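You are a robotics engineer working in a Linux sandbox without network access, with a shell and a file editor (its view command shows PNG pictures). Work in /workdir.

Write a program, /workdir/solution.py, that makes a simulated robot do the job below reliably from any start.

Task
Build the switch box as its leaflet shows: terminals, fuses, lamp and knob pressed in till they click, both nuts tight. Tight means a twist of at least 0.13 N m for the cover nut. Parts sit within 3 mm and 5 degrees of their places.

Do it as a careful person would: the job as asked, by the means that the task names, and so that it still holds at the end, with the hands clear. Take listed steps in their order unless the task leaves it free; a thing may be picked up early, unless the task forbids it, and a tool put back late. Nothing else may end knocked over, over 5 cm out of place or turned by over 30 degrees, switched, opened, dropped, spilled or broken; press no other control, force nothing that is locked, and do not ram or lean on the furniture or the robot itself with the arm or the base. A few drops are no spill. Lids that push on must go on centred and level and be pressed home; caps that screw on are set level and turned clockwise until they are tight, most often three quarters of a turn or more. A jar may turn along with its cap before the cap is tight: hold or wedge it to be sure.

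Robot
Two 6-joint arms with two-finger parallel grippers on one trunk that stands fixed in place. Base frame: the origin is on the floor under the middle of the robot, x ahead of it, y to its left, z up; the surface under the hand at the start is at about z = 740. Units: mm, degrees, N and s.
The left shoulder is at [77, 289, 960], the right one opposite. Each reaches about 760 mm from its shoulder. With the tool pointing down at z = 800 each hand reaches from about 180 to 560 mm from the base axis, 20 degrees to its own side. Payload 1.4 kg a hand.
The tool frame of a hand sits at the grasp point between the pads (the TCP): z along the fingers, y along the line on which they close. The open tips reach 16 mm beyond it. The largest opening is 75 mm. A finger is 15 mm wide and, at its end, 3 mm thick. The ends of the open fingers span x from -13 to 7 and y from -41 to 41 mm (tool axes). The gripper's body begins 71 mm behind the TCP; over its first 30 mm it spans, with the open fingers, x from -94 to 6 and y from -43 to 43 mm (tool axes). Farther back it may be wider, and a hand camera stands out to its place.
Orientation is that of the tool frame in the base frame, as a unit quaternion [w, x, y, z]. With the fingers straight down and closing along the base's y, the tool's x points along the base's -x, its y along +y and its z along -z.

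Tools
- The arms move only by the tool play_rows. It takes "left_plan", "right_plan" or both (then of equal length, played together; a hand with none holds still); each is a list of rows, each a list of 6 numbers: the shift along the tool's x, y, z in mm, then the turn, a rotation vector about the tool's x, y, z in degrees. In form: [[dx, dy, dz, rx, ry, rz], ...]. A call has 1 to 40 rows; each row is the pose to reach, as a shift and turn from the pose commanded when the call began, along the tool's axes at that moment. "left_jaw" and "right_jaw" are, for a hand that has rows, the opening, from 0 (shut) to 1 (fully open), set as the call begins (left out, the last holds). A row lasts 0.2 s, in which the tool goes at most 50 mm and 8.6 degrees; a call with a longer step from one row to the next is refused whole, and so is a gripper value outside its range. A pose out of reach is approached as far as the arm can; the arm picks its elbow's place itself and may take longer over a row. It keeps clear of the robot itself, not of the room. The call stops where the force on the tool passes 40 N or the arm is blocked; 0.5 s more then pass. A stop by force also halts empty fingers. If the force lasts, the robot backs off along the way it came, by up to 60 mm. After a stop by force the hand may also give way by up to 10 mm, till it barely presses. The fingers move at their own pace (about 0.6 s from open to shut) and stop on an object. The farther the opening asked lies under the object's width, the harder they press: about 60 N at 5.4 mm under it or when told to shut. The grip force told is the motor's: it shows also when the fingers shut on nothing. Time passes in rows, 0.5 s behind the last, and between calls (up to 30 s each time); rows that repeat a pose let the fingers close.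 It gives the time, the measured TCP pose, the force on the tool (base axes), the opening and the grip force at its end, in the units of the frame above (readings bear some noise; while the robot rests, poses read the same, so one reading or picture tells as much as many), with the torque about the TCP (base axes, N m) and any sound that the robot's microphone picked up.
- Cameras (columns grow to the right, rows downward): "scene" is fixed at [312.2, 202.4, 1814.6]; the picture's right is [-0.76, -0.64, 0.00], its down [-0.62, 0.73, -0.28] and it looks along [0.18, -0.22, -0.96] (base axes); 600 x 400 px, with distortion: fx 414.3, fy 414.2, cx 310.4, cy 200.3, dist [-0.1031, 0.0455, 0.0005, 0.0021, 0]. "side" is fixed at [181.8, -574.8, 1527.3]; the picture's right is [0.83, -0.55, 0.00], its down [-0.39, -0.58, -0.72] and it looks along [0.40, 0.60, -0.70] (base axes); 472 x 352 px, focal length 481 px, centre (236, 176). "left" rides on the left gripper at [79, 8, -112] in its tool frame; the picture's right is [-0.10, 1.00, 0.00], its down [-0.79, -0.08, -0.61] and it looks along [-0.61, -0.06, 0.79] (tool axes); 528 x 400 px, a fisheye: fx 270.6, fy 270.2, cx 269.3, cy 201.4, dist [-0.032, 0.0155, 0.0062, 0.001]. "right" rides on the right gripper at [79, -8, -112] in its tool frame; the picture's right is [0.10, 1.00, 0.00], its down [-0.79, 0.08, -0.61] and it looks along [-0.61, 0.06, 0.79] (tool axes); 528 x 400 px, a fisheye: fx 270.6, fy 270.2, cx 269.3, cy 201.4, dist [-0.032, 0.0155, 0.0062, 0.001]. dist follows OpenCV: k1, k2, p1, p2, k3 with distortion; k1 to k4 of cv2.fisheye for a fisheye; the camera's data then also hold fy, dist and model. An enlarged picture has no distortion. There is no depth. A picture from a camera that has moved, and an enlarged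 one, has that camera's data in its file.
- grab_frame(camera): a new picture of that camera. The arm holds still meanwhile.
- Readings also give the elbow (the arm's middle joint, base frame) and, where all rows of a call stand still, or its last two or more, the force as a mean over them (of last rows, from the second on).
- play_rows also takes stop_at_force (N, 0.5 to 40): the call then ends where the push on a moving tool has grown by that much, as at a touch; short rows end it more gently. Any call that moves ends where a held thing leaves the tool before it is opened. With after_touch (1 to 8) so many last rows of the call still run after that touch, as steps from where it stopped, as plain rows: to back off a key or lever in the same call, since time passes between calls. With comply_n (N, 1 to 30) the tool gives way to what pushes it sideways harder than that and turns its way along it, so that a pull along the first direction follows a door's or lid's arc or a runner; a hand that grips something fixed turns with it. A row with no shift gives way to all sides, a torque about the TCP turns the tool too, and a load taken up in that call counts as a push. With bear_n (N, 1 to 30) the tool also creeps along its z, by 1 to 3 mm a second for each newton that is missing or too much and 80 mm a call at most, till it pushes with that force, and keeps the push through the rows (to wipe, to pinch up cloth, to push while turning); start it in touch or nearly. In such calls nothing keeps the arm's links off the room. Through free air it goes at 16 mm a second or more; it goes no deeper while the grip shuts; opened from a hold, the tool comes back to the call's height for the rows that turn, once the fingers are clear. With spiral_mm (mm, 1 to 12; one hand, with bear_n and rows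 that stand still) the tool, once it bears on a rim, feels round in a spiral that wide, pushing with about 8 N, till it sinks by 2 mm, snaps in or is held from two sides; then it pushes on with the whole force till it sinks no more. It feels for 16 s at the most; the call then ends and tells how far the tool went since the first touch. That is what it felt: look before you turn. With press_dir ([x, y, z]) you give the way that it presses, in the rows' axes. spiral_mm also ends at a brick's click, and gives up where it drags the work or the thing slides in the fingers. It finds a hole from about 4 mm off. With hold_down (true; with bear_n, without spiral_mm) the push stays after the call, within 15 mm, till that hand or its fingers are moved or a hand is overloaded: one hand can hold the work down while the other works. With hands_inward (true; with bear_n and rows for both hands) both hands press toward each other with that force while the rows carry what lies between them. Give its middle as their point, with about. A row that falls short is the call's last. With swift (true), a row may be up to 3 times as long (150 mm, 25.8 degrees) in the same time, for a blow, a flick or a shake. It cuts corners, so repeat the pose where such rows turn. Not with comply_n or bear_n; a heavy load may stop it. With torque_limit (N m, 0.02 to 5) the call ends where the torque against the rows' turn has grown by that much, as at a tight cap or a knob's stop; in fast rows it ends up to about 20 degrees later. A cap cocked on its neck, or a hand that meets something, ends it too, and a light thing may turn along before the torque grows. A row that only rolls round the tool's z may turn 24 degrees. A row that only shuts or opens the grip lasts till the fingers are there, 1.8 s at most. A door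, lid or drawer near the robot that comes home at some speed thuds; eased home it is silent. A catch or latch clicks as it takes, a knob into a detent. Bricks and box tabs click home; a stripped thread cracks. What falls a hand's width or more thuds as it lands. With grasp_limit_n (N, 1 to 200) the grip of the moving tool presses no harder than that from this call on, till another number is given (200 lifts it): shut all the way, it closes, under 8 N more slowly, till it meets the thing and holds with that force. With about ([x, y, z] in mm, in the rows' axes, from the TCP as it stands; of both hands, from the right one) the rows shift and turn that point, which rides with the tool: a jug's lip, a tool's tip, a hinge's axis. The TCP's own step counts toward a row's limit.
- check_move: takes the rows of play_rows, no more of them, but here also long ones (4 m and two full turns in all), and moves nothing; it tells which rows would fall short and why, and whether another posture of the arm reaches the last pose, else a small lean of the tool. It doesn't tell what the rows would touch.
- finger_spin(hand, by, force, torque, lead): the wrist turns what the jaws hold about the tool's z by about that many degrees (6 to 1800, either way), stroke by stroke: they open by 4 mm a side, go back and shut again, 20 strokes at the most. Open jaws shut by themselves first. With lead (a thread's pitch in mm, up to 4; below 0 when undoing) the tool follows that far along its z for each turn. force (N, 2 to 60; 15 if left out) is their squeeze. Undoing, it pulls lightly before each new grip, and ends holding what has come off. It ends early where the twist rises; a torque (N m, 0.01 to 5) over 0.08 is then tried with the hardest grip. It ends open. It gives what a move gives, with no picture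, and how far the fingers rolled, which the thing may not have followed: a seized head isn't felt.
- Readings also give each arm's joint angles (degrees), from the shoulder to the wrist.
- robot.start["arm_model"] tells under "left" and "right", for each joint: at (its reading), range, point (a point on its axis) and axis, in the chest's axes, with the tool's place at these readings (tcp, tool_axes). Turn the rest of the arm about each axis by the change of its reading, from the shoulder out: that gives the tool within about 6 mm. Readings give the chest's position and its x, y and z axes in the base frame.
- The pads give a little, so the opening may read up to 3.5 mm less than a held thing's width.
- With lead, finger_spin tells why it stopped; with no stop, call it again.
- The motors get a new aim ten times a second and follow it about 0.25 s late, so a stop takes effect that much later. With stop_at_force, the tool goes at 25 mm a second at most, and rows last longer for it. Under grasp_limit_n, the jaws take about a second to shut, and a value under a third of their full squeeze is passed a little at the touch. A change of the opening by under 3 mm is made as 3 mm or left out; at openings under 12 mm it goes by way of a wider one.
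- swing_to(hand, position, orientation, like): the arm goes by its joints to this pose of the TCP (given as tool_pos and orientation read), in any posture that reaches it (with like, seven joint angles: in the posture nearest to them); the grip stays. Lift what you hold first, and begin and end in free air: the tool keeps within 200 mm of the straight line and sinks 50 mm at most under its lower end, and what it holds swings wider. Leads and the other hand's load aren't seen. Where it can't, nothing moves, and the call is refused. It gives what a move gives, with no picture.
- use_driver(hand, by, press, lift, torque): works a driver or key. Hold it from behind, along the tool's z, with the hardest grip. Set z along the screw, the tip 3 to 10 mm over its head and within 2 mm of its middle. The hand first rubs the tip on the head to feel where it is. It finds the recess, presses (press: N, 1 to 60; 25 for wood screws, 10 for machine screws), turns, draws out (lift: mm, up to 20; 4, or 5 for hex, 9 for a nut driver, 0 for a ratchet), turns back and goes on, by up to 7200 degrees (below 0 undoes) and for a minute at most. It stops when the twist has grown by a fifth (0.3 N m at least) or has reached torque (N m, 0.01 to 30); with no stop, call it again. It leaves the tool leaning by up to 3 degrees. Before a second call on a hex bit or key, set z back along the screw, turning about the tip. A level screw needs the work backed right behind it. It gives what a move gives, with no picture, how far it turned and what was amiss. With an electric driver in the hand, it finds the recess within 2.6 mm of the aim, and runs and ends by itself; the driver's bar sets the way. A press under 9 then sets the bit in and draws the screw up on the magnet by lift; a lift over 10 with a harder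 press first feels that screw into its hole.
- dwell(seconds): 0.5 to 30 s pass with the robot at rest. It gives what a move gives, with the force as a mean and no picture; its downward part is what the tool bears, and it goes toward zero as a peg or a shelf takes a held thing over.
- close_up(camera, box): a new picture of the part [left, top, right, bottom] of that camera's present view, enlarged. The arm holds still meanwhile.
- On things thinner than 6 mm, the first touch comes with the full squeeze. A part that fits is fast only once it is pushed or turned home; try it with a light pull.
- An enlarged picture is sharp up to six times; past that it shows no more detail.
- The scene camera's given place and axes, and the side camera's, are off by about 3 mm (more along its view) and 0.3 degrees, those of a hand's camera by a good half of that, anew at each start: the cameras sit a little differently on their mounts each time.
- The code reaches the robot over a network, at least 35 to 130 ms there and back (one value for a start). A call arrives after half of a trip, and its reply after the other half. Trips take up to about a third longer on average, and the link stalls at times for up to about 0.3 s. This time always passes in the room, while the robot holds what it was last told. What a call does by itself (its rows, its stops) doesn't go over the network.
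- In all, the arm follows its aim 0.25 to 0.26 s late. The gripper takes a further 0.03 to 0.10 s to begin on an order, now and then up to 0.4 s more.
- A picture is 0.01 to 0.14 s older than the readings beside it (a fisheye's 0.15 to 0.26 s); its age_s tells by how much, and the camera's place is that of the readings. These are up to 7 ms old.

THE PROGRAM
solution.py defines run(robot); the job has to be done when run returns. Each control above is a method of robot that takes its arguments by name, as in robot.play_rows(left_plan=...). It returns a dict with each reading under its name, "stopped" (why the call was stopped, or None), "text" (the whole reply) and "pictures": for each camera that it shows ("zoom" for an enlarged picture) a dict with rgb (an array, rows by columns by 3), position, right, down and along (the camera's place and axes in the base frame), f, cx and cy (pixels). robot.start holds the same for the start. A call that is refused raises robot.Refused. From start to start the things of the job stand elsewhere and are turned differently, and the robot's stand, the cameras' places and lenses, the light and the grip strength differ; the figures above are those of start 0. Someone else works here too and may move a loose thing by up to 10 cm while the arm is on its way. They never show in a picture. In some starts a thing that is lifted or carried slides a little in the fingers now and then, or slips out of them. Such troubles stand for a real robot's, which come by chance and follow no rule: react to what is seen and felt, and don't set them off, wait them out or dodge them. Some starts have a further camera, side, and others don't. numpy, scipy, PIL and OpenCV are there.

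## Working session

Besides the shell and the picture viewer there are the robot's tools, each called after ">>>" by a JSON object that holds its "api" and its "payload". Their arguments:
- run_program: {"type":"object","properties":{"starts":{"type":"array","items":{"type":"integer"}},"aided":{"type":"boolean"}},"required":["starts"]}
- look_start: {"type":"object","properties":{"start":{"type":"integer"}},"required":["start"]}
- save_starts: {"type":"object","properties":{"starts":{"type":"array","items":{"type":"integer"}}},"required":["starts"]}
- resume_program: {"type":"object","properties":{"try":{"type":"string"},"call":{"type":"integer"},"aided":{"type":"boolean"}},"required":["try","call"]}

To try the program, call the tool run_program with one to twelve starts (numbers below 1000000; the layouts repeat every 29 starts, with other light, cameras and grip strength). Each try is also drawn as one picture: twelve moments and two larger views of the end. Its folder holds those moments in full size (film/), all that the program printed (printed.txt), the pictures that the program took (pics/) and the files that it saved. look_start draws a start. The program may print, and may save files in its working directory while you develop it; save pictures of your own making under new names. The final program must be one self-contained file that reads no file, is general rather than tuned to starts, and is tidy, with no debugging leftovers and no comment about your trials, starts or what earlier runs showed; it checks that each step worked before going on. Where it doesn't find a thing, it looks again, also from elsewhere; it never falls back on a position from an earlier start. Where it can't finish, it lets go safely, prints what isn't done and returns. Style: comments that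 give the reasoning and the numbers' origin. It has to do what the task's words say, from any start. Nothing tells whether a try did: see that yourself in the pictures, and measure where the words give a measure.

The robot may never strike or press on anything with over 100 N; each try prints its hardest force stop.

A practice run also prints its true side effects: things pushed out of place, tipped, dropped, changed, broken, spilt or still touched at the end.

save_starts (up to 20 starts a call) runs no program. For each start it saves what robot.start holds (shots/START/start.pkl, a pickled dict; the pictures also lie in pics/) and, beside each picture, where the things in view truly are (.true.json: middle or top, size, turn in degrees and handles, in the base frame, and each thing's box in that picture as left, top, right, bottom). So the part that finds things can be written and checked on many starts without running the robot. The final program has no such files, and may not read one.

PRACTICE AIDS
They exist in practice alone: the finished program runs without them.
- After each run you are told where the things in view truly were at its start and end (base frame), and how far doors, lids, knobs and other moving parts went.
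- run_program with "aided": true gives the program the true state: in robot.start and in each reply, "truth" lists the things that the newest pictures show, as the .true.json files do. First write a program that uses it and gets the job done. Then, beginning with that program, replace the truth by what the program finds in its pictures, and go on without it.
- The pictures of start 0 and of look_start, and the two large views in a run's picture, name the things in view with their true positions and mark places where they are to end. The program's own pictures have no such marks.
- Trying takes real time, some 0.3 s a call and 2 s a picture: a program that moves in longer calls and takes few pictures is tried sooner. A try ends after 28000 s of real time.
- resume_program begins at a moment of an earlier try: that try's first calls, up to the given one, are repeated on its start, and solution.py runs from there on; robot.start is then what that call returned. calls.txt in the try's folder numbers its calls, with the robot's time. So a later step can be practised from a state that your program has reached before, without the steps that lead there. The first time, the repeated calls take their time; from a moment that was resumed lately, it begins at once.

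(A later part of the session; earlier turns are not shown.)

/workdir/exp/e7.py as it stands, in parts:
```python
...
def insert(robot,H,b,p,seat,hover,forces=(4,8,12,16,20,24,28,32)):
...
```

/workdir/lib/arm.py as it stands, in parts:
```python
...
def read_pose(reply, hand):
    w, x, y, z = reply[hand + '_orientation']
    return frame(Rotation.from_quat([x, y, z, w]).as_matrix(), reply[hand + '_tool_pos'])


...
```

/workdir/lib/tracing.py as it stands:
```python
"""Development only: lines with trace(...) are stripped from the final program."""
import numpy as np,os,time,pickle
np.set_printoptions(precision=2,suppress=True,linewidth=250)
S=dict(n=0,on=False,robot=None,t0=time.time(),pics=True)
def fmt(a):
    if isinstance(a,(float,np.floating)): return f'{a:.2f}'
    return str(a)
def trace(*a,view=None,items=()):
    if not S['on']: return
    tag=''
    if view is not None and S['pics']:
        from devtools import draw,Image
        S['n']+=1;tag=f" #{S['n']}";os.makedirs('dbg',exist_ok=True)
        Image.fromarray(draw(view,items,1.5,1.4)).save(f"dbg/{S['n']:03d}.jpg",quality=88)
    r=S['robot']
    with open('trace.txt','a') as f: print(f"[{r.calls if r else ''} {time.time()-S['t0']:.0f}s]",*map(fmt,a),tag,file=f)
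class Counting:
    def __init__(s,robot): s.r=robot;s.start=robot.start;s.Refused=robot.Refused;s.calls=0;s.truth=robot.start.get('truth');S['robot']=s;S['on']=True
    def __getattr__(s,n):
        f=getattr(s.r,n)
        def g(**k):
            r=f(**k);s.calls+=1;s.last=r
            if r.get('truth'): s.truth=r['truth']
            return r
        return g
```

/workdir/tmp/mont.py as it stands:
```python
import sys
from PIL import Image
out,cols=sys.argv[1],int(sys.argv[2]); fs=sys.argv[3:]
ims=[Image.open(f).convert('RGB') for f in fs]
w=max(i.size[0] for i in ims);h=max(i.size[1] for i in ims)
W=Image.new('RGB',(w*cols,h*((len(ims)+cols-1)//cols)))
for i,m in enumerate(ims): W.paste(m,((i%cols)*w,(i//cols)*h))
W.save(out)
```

```bash
cd /workdir/runs/012_start5 && cut -c1-220 trace.txt; ls dbg | wc -l
```

```text
[5 10s] learn left 1 150 0.97 2.21 [-0.16  0.94 -2.84 -0.01 -0.03 -0.04]  #1
[6 11s] learn left 4 1419 0.87 3.05 [  1.33 -13.84  13.6   -3.39  -1.51   0.69]  #2
[8 15s] learn left 1 1448 0.86 3.19 [-4.64 -0.04 -4.7   0.16  0.39 -0.19]  #3
[10 21s] learn left 1 1437 0.89 3.66 [ 1.25 -0.13  0.78 -0.51 -0.25 -0.15]  #4
[12 24s] learn left 1 1427 0.88 1.69 [ 0.98  0.99 -0.35  0.06 -0.1   0.05]  #5
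[15 30s] learn left 1 1320 0.86 1.70 [ 0.15 -0.64  1.38  0.04 -0.    0.1 ]  #6
[15 30s] cal True [ 0.03  0.51 -0.08  2.76  1.06 -1.25  0.    0.02 -0.03 -0.12 -0.68  0.   -0.21 -0.11 -0.04 -0.09 -0.14 -0.13  8.38 -2.76 -0.08  0.4  -0.32  0.    0.05  0.26  0.21  0.02 -0.01 -0.01 -0.72 -1.4   2.39
  0.18 -0.08  0.  ] 
[20 43s] learn right 1 150 0.95 0.63 [ 0.75 -0.17 -1.55  0.01  0.   -0.  ]  #7
[21 45s] learn right 4 1451 0.85 2.87 [ 6.    7.63  6.96  0.38 -3.17  0.97]  #8
[24 51s] learn right 1 1374 0.83 4.35 [-3.39  1.07 -1.17 -0.27  0.59 -0.07]  #9
[27 60s] learn right 1 1430 0.81 2.36 [ 1.56 -0.91 -1.24  0.16 -0.15  0.05]  #10
[30 67s] learn right 1 1328 0.77 1.87 [ 2.57  1.45  3.04  0.03 -0.36 -0.07]  #11
[32 72s] learn right 1 1313 0.81 1.31 [-0.7   0.32 -0.    0.02  0.07 -0.08]  #12
[32 72s] cal True [-0.54  0.72  0.64  2.27  1.2  -0.96  0.   -0.01 -0.15 -0.01 -0.7   0.   -0.2  -0.05 -0.03 -0.1  -0.16 -0.13  7.44 -1.5   0.18 -0.22 -0.16 -0.01 -0.25 -0.09  0.27 -0.05 -0.02 -0.01 -0.2  -0.04  1.93
  0.14  0.11  0.04] 
[34 79s] PLAN blue terminal ['r w40 d0 CD35>CD35 (0.0,0.2)'] 
[37 86s] refit blue terminal 236 0.75 6.49 [ 415.9  -271.79  764.34] [1.23 0.7  0.42]  #13
[40 91s] at grasp [ 0.96  0.52  0.52 -0.02  0.12  0.14] 
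[41 93s] shut 39.10 60.00 
[43 98s] grip blue terminal 39.10 189 0.78 0.21 [-0.75 -0.07 -1.13 -0.13 -0.47 -0.03]  #14
[47 116s] learn right 1 1385 0.83 1.37 [ 0.37  0.35 -0.73  0.04  0.05 -0.01]  #15
[48 117s] grip blue terminal 39.10 189 0.79 0.08 [-0.5  -0.11 -1.32 -0.19 -0.99 -0.04]  #16
[55 137s] learn right 1 1151 0.80 5.99 [ 0.38  1.07  2.08  0.27 -0.13 -0.01]  #17
[56 139s] hover True [0.34 0.21 1.37 0.11 0.02 0.22] 
[57 142s] z 10.00 [  0.46   0.08 -10.92   0.16  -0.04   0.03] [-4.  -2.3  1.4] [] 
[58 145s] z 4 [ 0.61 -0.09 -4.5   0.08  0.09 -0.  ] [0.6 1.1 1.3] [] 
[59 149s] z 0 [-0.45 -0.73 -4.52 -0.05  0.4  -0.1 ] [-3.1 -1.6  1.7] [] 
[60 153s] F 4 [ 1.12 -0.46 -0.46  0.1  -0.   -0.15] [-3.5 -1.8  6.4] 39.10 [] 
[61 156s] F 8 [ 1.44 -0.19  0.95  0.22 -0.11 -0.15] [-0.3  0.  10.8] 39.10 [] 
[62 160s] F 12 [ 1.95  0.63  2.96  0.36 -0.28 -0.07] [ 4.9  1.5 15.2] 39.10 ['heard: snap'] 
[62 160s] time_s: 122.0
left_tool_pos: [242.3, 428.7, 1001.8]
left_orientation: [0.001, -0.299, 0.954, -0.003]
left_force: [1.1, 1.2, 0.7]
left_wrist_torque: [0.05, 0.0, 0.05]
left_gripper_width: 74.9
left_gripper_force: 0.0
left_joint angles: [-35.4, -0.9, 0.0, 100.6, 80.4, 89.6, -0.6]
left_elbow: [72.9, 309.0, 1224.2]
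right_tool_pos: [535.7, 5.4, 784.0]
right_orientation: [-0.223, 0.688, -0.665, -0.189]
right_force: [4.9, 1.5, 15.2]
right_wrist_torque: [-0.35, 0.69, 0.18]
right_gripper_width: 39.1
right_gripper_force: 59.9
right_joint angles: [28.1, 64.8, 0.0, 51.8, 43.7, 61.6, -58.9]
right_elbow: [288.9, -178.1, 1072.1]
right joints allow a turn about the tool's z of: [180.0, -50.0]
chest position: [-0.3, -0.1, 959.9]
chest axes: [[1.0, 0.0, 0.0002], [0.0, 1.0, 0.0], [-0.0002, 0.0, 1.0]]
heard: snap 
[63 164s] relaxed [ 1.41 -0.35  1.66  0.1  -0.05 -0.13] [-7.  -3.1 -1.6] 
[66 170s] learn right 1 1339 0.78 4.30 [-0.25  1.51 -0.19  0.03 -0.04  0.17]  #18
[67 171s] refit blue terminal 208 0.82 1.13 [537.07   3.45 770.6 ] [-0.71 -0.11 -0.24]  #19
[67 171s] seated [-0.07 -0.5  -0.4   0.71  0.11 -0.24] 
[67 173s] PLAN fuse carrier ['r w42 d0 BD5>BD5 (0.0,0.1)'] 
[71 182s] refit fuse carrier 105 0.70 2.26 [ 554.44 -265.47  765.8 ] [ 0.08  0.03 -0.06]  #20
[74 186s] at grasp [-0.37  0.29 -0.59 -0.11  0.34 -0.09] 
[75 189s] shut 41.00 60.20 
[77 194s] grip fuse carrier 41.00 111 0.79 3.27 [ 1.71  0.24 -3.29  0.17 -3.66 -0.07]  #21
[79 198s] learn right 1 1086 0.85 7.10 [ 0.15  1.65  1.    0.54 -0.05  0.08]  #22
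[80 200s] grip fuse carrier 41.00 106 0.71 0.71 [ 1.42 -0.36 -2.78  0.17 -3.83 -0.06]  #23
[82 205s] learn right 1 975 0.85 3.39 [-0.69 -0.32 -0.65  0.04  0.04  0.06]  #24
[87 219s] hover False [ 0.51  0.66  3.66  0.55 -0.07 -0.11] 
[88 222s] z 9.00 [ -1.14  -0.15 -11.16   0.22   0.47  -0.19] [1.1 1.  3.1] [] 
[89 226s] z 4 [-0.55  0.52 -9.58 -0.46  0.03  0.13] [-4.6 -1.3  3.3] [] 
[90 230s] z 0 [-0.59  0.41 -9.11 -0.44  0.01  0.17] [-0.6 -1.5  5.7] [] 
[91 234s] F 4 [ 0.05  0.51 -5.57 -0.34 -0.18  0.09] [-0.9 -1.8  8. ] 41.00 [] 
[92 236s] F 8 [ 0.67  0.71 -3.88 -0.24 -0.35  0.08] [ 0.4 -1.6 11. ] 41.00 [] 
[93 240s] F 12 [ 2.31  0.76  1.13 -0.16 -0.56  0.02] [ 2.   0.1 14.6] 41.00 ['heard: snap'] 
[93 240s] time_s: 169.5
left_tool_pos: [242.3, 427.9, 1002.0]
left_orientation: [0.001, -0.298, 0.954, -0.004]
left_force: [0.1, 0.6, 0.4]
left_wrist_torque: [0.03, -0.01, -0.02]
left_gripper_width: 74.9
left_gripper_force: 0.0
left_joint angles: [-35.2, -1.1, 0.0, 100.7, 80.4, 89.6, -0.5]
left_elbow: [72.2, 308.9, 1223.8]
right_tool_pos: [533.3, -39.6, 789.1]
right_orientation: [-0.041, 0.693, 0.716, 0.071]
right_force: [2.0, 0.1, 14.6]
right_wrist_torque: [-0.15, -0.14, -0.01]
right_gripper_width: 41.0
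right_gripper_force: 59.9
right_joint angles: [22.1, 62.4, 0.0, 55.7, 56.3, 82.3, 110.6]
right_elbow: [295.0, -203.9, 1082.0]
right joints allow a turn about the tool's z of: [0.0, -50.0]
chest position: [-0.4, -0.1, 959.9]
chest axes: [[1.0, 0.0, 0.0003], [0.0, 1.0, 0.0], [-0.0003, 0.0, 1.0]]
heard: snap 
[94 243s] relaxed [ 0.99  0.01  0.03 -0.38 -0.24  0.01] [-0.5 -1.5  2.9] 
[97 249s] learn right 1 1183 0.85 10.25 [-0.46  2.04 -0.32  0.2   0.09  0.  ]  #25
[98 250s] refit fuse carrier 135 0.72 4.13 [536.78 -45.98 775.76] [-1.03 -0.2   0.06]  #26
[98 250s] seated [-0.22  0.02  2.06 -1.03 -0.2   0.06] 
[98 251s] PLAN cable grommet ['r w13 d0 CD15>CD15 (0.0,0.0)'] 
[101 257s] refit cable grommet 187 0.78 1.21 [407.04  -7.84 763.66] [-0.17  0.29  0.18]  #27
[108 264s] at grasp [ 0.17 -0.18 -0.51  0.08  0.24  0.02] 
[109 266s] shut 12.20 59.40 
[111 271s] grip cable grommet 12.20 109 0.65 1.36 [-1.99 -0.05 -1.54 -0.27  0.25 -0.03]  #28
[113 276s] learn right 1 1088 0.82 0.89 [-0.21 -0.45 -0.08  0.02 -0.07  0.01]  #29
[114 277s] grip cable grommet 12.20 109 0.69 0.06 [-2.38 -0.03 -1.21 -0.09  0.97 -0.02]  #30
[119 285s] learn right 1 976 0.79 1.63 [ 0.26  0.16  0.38  0.04 -0.08 -0.07]  #31
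[119 285s] hover True [-0.18  0.16  1.64 -0.16 -0.18 -0.17] 
[120 290s] z 16.00 [ -0.82   0.02 -21.37  -0.22   0.29  -0.18] [ 0.8 -0.8  5.8] [] 
[121 296s] z 4 [ -0.98  -0.33 -20.36  -0.1    0.4   -0.16] [-2.8 -1.1 10.5] [] 
[122 302s] z 0 [ -1.4   -0.81 -20.05   0.03   0.58  -0.23] [-3.9 -1.6 11.2] [] 
[123 305s] F 4 [ -1.03  -0.54 -19.29   0.     0.5   -0.21] [-2.6 -0.5 14.2] 12.20 [] 
[124 308s] F 8 [ -0.69  -0.56 -18.26  -0.02   0.36  -0.21] [-1.6 -0.6 19.8] 12.20 [] 
[125 312s] F 12 [ -0.26  -0.51 -17.39   0.03   0.3   -0.24] [-3.  -2.7 22. ] 12.20 [] 
[126 315s] F 16 [  1.83   0.2  -14.99   0.18  -0.1   -0.25] [-2.4 -1.  25.8] 12.20 [] 
[127 319s] F 20 [  3.75   0.59 -10.1    0.37  -0.66  -0.3 ] [-0.8  0.2 28.8] 12.20 [] 
[128 322s] F 24 [ 4.48  0.07 -8.99  0.42 -0.77 -0.4 ] [-1.9 -0.8 31.3] 12.20 [] 
31
```

```bash
cd /workdir/runs/012_start5/dbg && python3 ../../../tmp/mont.py ../../../tmp/m.png 3 013.jpg 016.jpg 023.jpg 027.jpg 030.jpg 031.jpg
```

```text
(no output)
```

View /workdir/tmp/m.png

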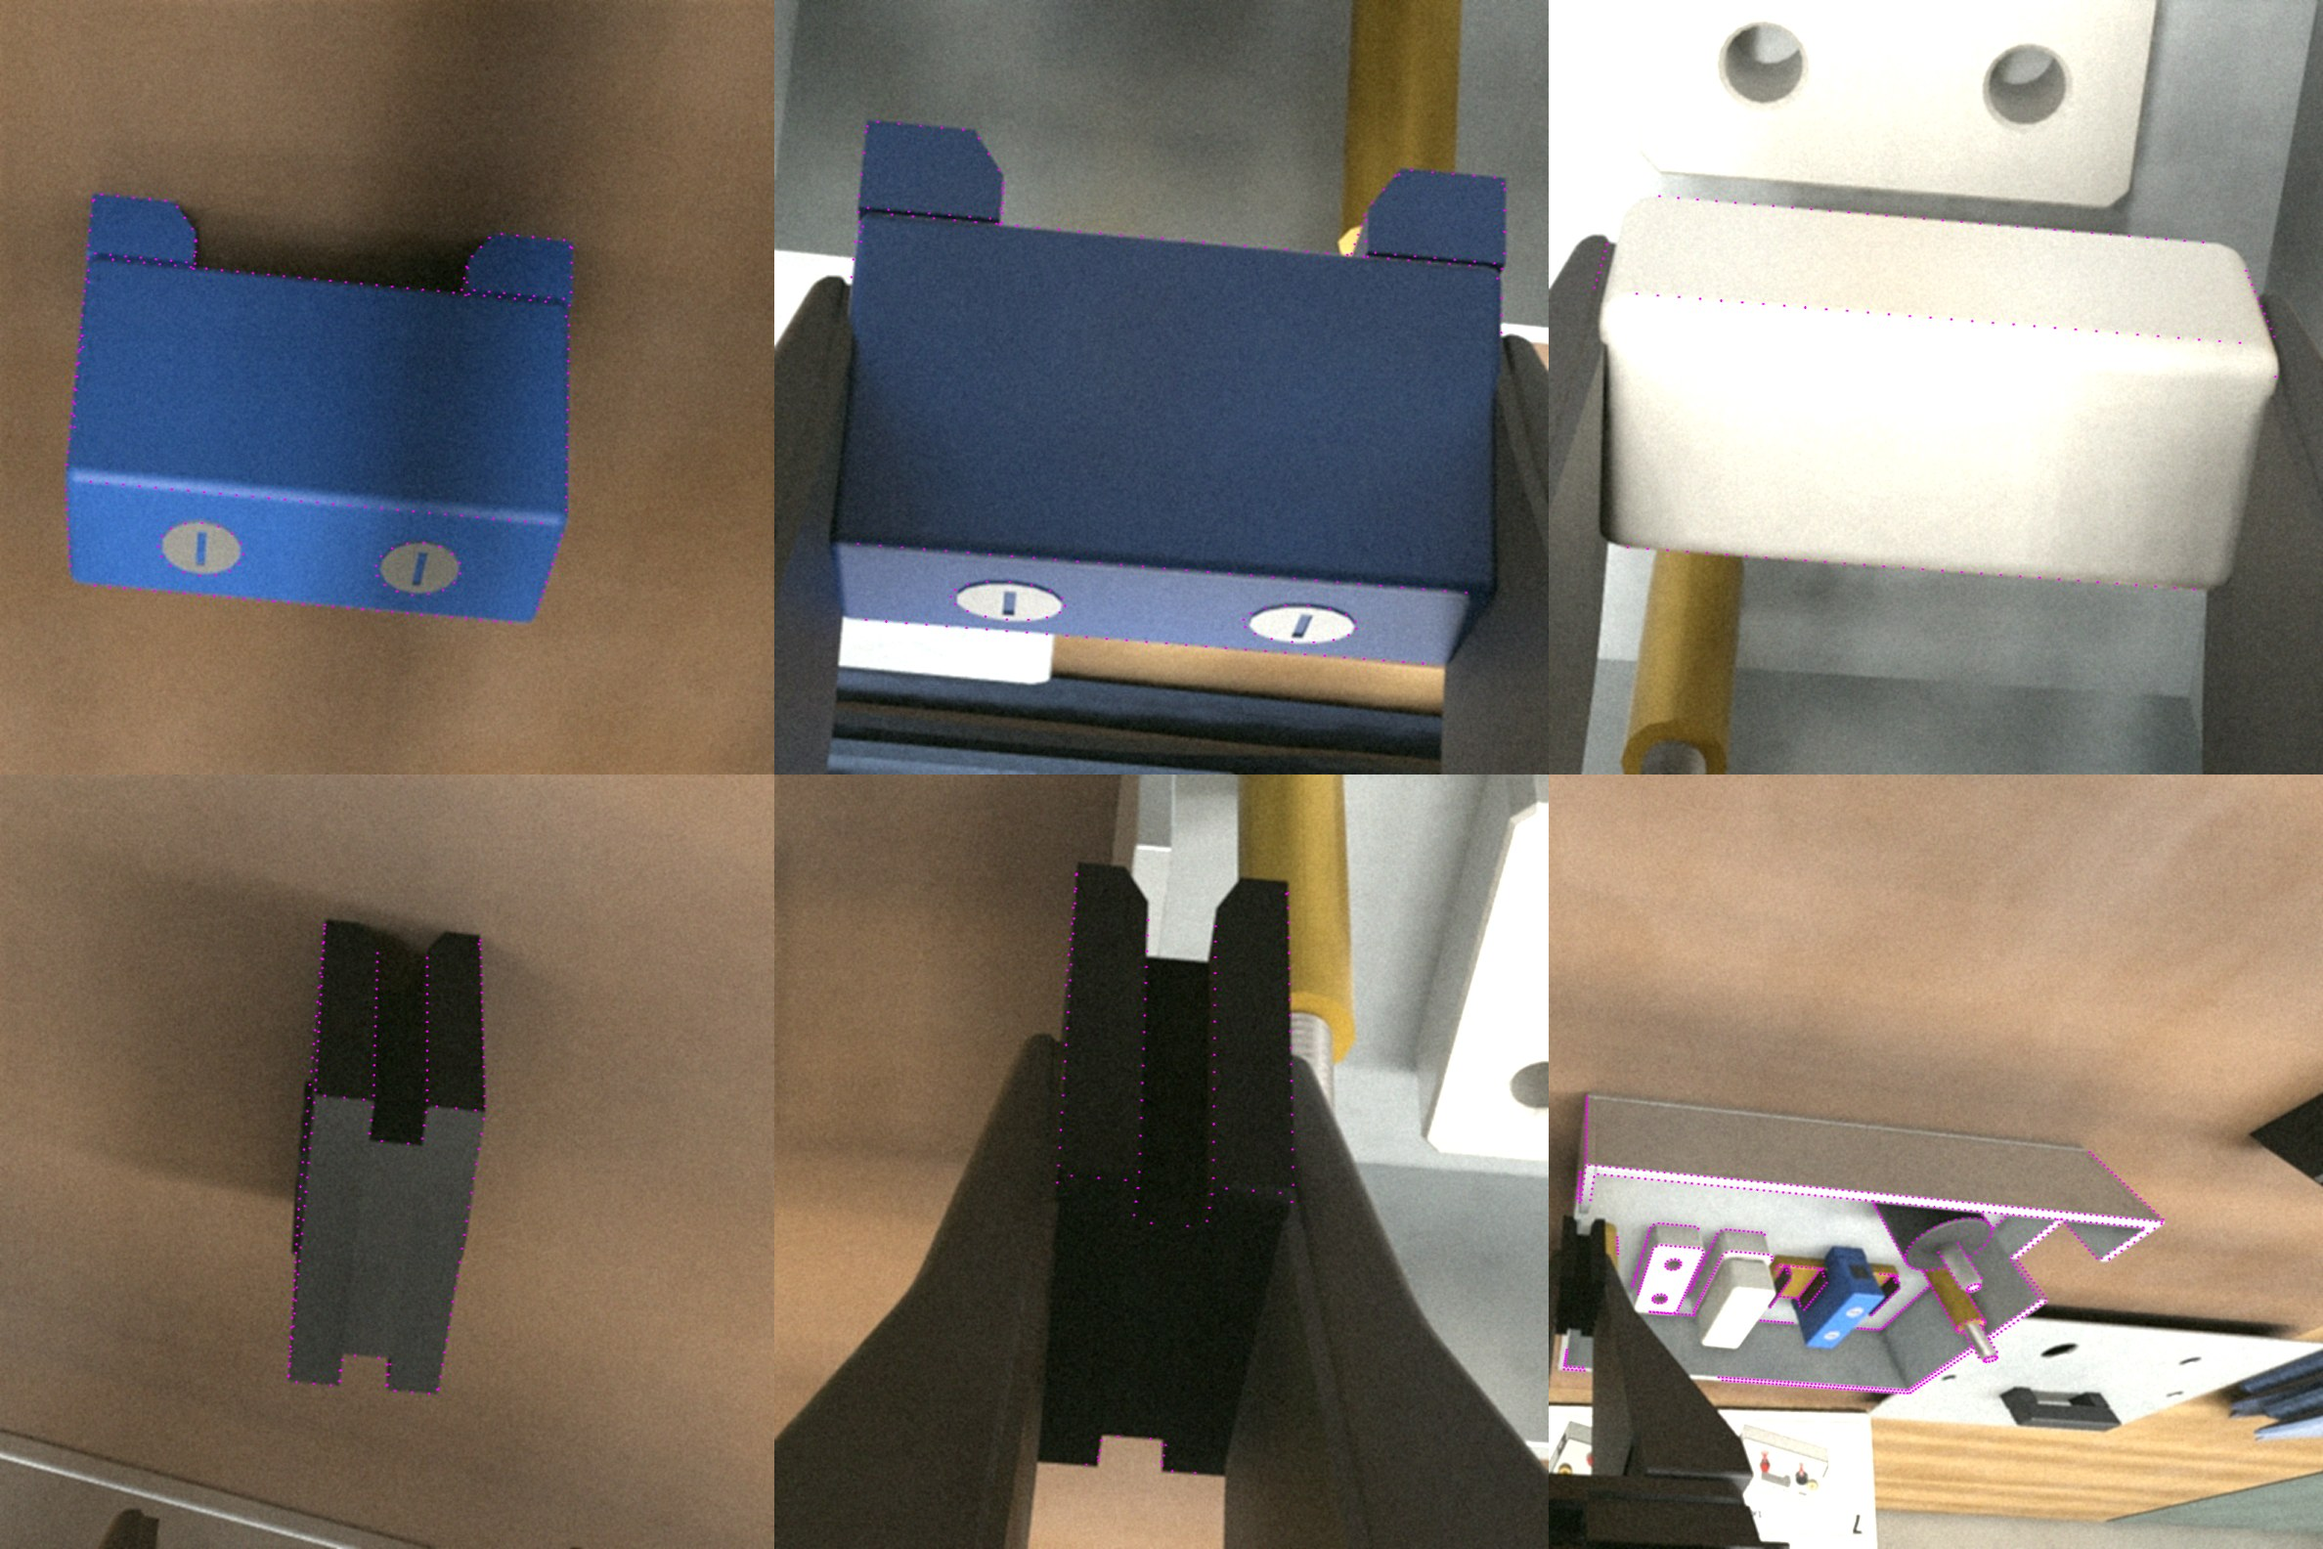

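```bash
cd /workdir
sed -n 115,123p runs/012_start5/calls.txt | cut -c1-200; ls runs/012_start5/pics | head -5; du -sh runs; df -h . | tail -1
cat > solution.py <<'EOF'
import sys;sys.path.insert(0,'/workdir/lib')
from devtools import *
def run(robot):
    r=robot.start;h='right'
    def show(r): print(r['time_s'],r['right_tool_pos'],r['right_force'],r['stopped'],[l for l in r['text'].splitlines() if not l.startswith(('left','right_','chest','time','right j'))])
    show(r);d=(read_pose(r,h)[:3,:3].T@-Z)
    r=robot.play_rows(right_plan=[[*(d*k),0,0,0] for k in (6,12,16)]);show(r)
    r=robot.play_rows(right_plan=[[0]*6]*3,bear_n=15,spiral_mm=4,press_dir=d.tolist());show(r)
    r=robot.play_rows(right_plan=[[0]*6]*8,bear_n=22,press_dir=d.tolist());show(r)
    r=robot.play_rows(right_plan=[[0]*6]*2);show(r)
    z=robot.close_up(camera=h,box=[200,130,340,270]);print(z.keys())
EOF
```

```text
115 201.4 s play_rows
116 202.6 s play_rows
117 203.8 s play_rows
118 205.0 s play_rows
119 205.1 s close_up
120 207.4 s play_rows
121 209.8 s play_rows
122 212.4 s play_rows
123 213.6 s play_rows
000_left.json
000_left.png
000_right.json
000_right.png
000_scene.json
444M	runs
/dev/vda        252G  2.0G   80G   3% /
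```

>>> {"api": "resume_program", "payload": {"try": "012_start5", "call": 119, "aided": true}}

```text
start 5: the program ran to its end; ended at 228 s after 5 calls; force stops 0; side effects: sb grommet0 is still touched; picture: runs/013_start5/film.png
truly, at the start (base frame, mm): cable grommet middle [409.0, -7.0, 765.0], turned -76.0 degrees; cable grommet middle [440.0, 126.0, 765.0], turned 72.0 degrees; cover panel middle [606.0, 195.0, 776.0], turned -90.0 degrees; grey terminal middle [647.0, -292.0, 759.0], turned 33.0 degrees; blue terminal middle [421.0, -270.0, 766.0], turned -90.0 degrees; green terminal middle [448.0, -197.0, 759.0], turned 89.0 degrees; fuse carrier middle [559.0, -173.0, 761.0], turned -89.0 degrees; cover nut middle [407.0, 285.0, 759.0], turned -71.0 degrees; fuse carrier middle [556.0, -265.0, 768.0], turned -90.0 degrees; cover nut middle [343.0, -273.0, 747.0], turned -23.0 degrees; pilot lamp middle [556.0, -325.0, 768.0], turned 90.0 degrees; fluted knob middle [479.0, -266.0, 760.0], turned 68.0 degrees; switch box middle [521.0, -30.0, 781.0], turned -90.0 degrees; assembly board middle [521.0, -30.0, 752.0], turned -90.0 degrees
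truly, at the end (base frame, mm): cable grommet middle [498.0, -119.0, 802.0], turned -90.0 degrees; cable grommet middle [440.0, 126.0, 765.0], turned 72.0 degrees; cover panel middle [606.0, 195.0, 776.0], turned -90.0 degrees; grey terminal middle [647.0, -292.0, 759.0], turned 32.0 degrees; blue terminal middle [537.0, 4.0, 771.0], turned 90.0 degrees; green terminal middle [448.0, -197.0, 759.0], turned 89.0 degrees; fuse carrier middle [559.0, -173.0, 761.0], turned -90.0 degrees; cover nut middle [407.0, 285.0, 759.0], turned -71.0 degrees; fuse carrier middle [538.0, -45.0, 775.0], turned -90.0 degrees; cover nut middle [343.0, -273.0, 747.0], turned -23.0 degrees; pilot lamp middle [556.0, -325.0, 768.0], turned 90.0 degrees; fluted knob middle [479.0, -266.0, 760.0], turned 68.0 degrees; switch box middle [521.0, -29.0, 781.0], turned -90.0 degrees; assembly board middle [521.0, -30.0, 752.0], turned -90.0 degrees; switch box leaflet middle [816.0, -63.0, 873.0], turned -85.0 degrees; folded work shirt middle [489.0, 496.0, 769.0], turned -89.0 degrees
205.1 [487.6, -113.1, 826.5] [4.2, 3.0, -0.7] None ['1.16 times; it has an f, cx and cy of its own']
206.2 [490.5, -111.6, 821.9] [3.3, 1.3, -0.4] None []
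224.6 [491.8, -111.3, 816.3] [1.2, -1.2, 9.6] None ['the right tool went since the first touch: [0.8, 0.1, -0.4]']
226.8 [492.1, -111.3, 814.2] [-3.4, -1.2, 21.0] None []
227.8 [492.2, -111.2, 814.2] [-3.6, -2.0, 19.7] None []
dict_keys(['stopped', 'text', '3.58 times; it has an f, cx and cy of its own', 'truth', 'pictures'])
```

```bash
cd /workdir && ls -la . lib exp tmp | head -150 && wc -l lib/*.py
```

```text
.:
total 48
drwxr-xr-x 10 agent agent 4096 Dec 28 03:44 .
drwxr-xr-x 22 root  root  4096 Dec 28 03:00 ..
drwxr-xr-x  2 agent agent 4096 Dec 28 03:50 exp
drwxr-xr-x  3 agent agent 4096 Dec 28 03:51 lib
drwxr-xr-x  2 agent agent 4096 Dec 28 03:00 pics
drwxr-xr-x 16 agent agent 4096 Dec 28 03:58 runs
drwxr-xr-x 42 agent agent 4096 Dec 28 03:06 shots
-rw-r--r--  1 agent agent  718 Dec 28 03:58 solution.py
drwxr-xr-x  3 agent agent 4096 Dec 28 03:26 src
drwxr-xr-x  3 agent agent 4096 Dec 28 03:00 start0
drwxr-xr-x  2 agent agent 4096 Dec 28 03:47 tmp

exp:
total 36
drwxr-xr-x  2 agent agent 4096 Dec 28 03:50 .
drwxr-xr-x 10 agent agent 4096 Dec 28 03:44 ..
-rw-r--r--  1 agent agent 2031 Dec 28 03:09 e1.py
-rw-r--r--  1 agent agent 1269 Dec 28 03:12 e2.py
-rw-r--r--  1 agent agent 1021 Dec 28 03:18 e3.py
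-rw-r--r--  1 agent agent 1585 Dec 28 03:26 e4.py
-rw-r--r--  1 agent agent 1075 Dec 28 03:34 e5.py
-rw-r--r--  1 agent agent 1375 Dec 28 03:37 e6.py
-rw-r--r--  1 agent agent 2437 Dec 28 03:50 e7.py

lib:
total 96
drwxr-xr-x  3 agent agent  4096 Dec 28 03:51 .
drwxr-xr-x 10 agent agent  4096 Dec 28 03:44 ..
drwxr-xr-x  2 agent agent  4096 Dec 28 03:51 __pycache__
-rw-r--r--  1 agent agent 11795 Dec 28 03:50 arm.py
-rw-r--r--  1 agent agent  2129 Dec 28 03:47 devtools.py
-rw-r--r--  1 agent agent  5757 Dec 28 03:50 geometry.py
-rw-r--r--  1 agent agent  7120 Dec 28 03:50 hands.py
-rw-r--r--  1 agent agent  8414 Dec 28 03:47 models.py
-rw-r--r--  1 agent agent  6050 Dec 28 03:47 shapes.py
-rw-r--r--  1 agent agent 12898 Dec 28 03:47 things.py
-rw-r--r--  1 agent agent  1141 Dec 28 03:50 tracing.py
-rw-r--r--  1 agent agent  9156 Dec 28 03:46 vision.py

tmp:
total 10612
drwxr-xr-x  2 agent agent    4096 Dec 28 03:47 .
drwxr-xr-x 10 agent agent    4096 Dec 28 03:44 ..
-rw-r--r--  1 agent agent    1382 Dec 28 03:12 a1.py
-rw-r--r--  1 agent agent     792 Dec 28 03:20 a2.py
-rw-r--r--  1 agent agent     965 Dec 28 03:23 a3.py
-rw-r--r--  1 agent agent     637 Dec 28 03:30 a4.py
-rw-r--r--  1 agent agent     332 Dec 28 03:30 a5.py
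-rw-r--r--  1 agent agent    1679 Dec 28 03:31 a6.py
-rw-r--r--  1 agent agent    1119 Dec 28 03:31 a7.py
-rw-r--r--  1 agent agent     541 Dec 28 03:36 b1.py
-rw-r--r--  1 agent agent     827 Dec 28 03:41 b2.py
-rw-r--r--  1 agent agent     986 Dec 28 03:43 b3.py
-rw-r--r--  1 agent agent    2051 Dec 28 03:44 b4.py
-rw-r--r--  1 agent agent    1084 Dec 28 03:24 boxpar.json
-rw-r--r--  1 agent agent     348 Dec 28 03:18 crop.py
-rw-r--r--  1 agent agent    2840 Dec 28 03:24 fitbox.py
-rw-r--r--  1 agent agent    2007 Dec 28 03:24 fitlib.py
-rw-r--r--  1 agent agent    3944 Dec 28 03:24 fitparts.py
-rw-r--r--  1 agent agent    1527 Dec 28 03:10 fk.py
-rw-r--r--  1 agent agent   89010 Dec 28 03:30 kin.pkl
-rw-r--r--  1 agent agent     777 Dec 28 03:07 lay.py
-rw-r--r--  1 agent agent 3590339 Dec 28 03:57 m.png
-rw-r--r--  1 agent agent 4176496 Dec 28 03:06 m0.png
-rw-r--r--  1 agent agent 2913497 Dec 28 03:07 m1.png
-rw-r--r--  1 agent agent     326 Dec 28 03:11 mont.py
-rw-r--r--  1 agent agent    1335 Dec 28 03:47 p1.py
  212 lib/arm.py
   38 lib/devtools.py
  159 lib/geometry.py
  136 lib/hands.py
  198 lib/models.py
  115 lib/shapes.py
  238 lib/things.py
   25 lib/tracing.py
  169 lib/vision.py
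 1290 total
```

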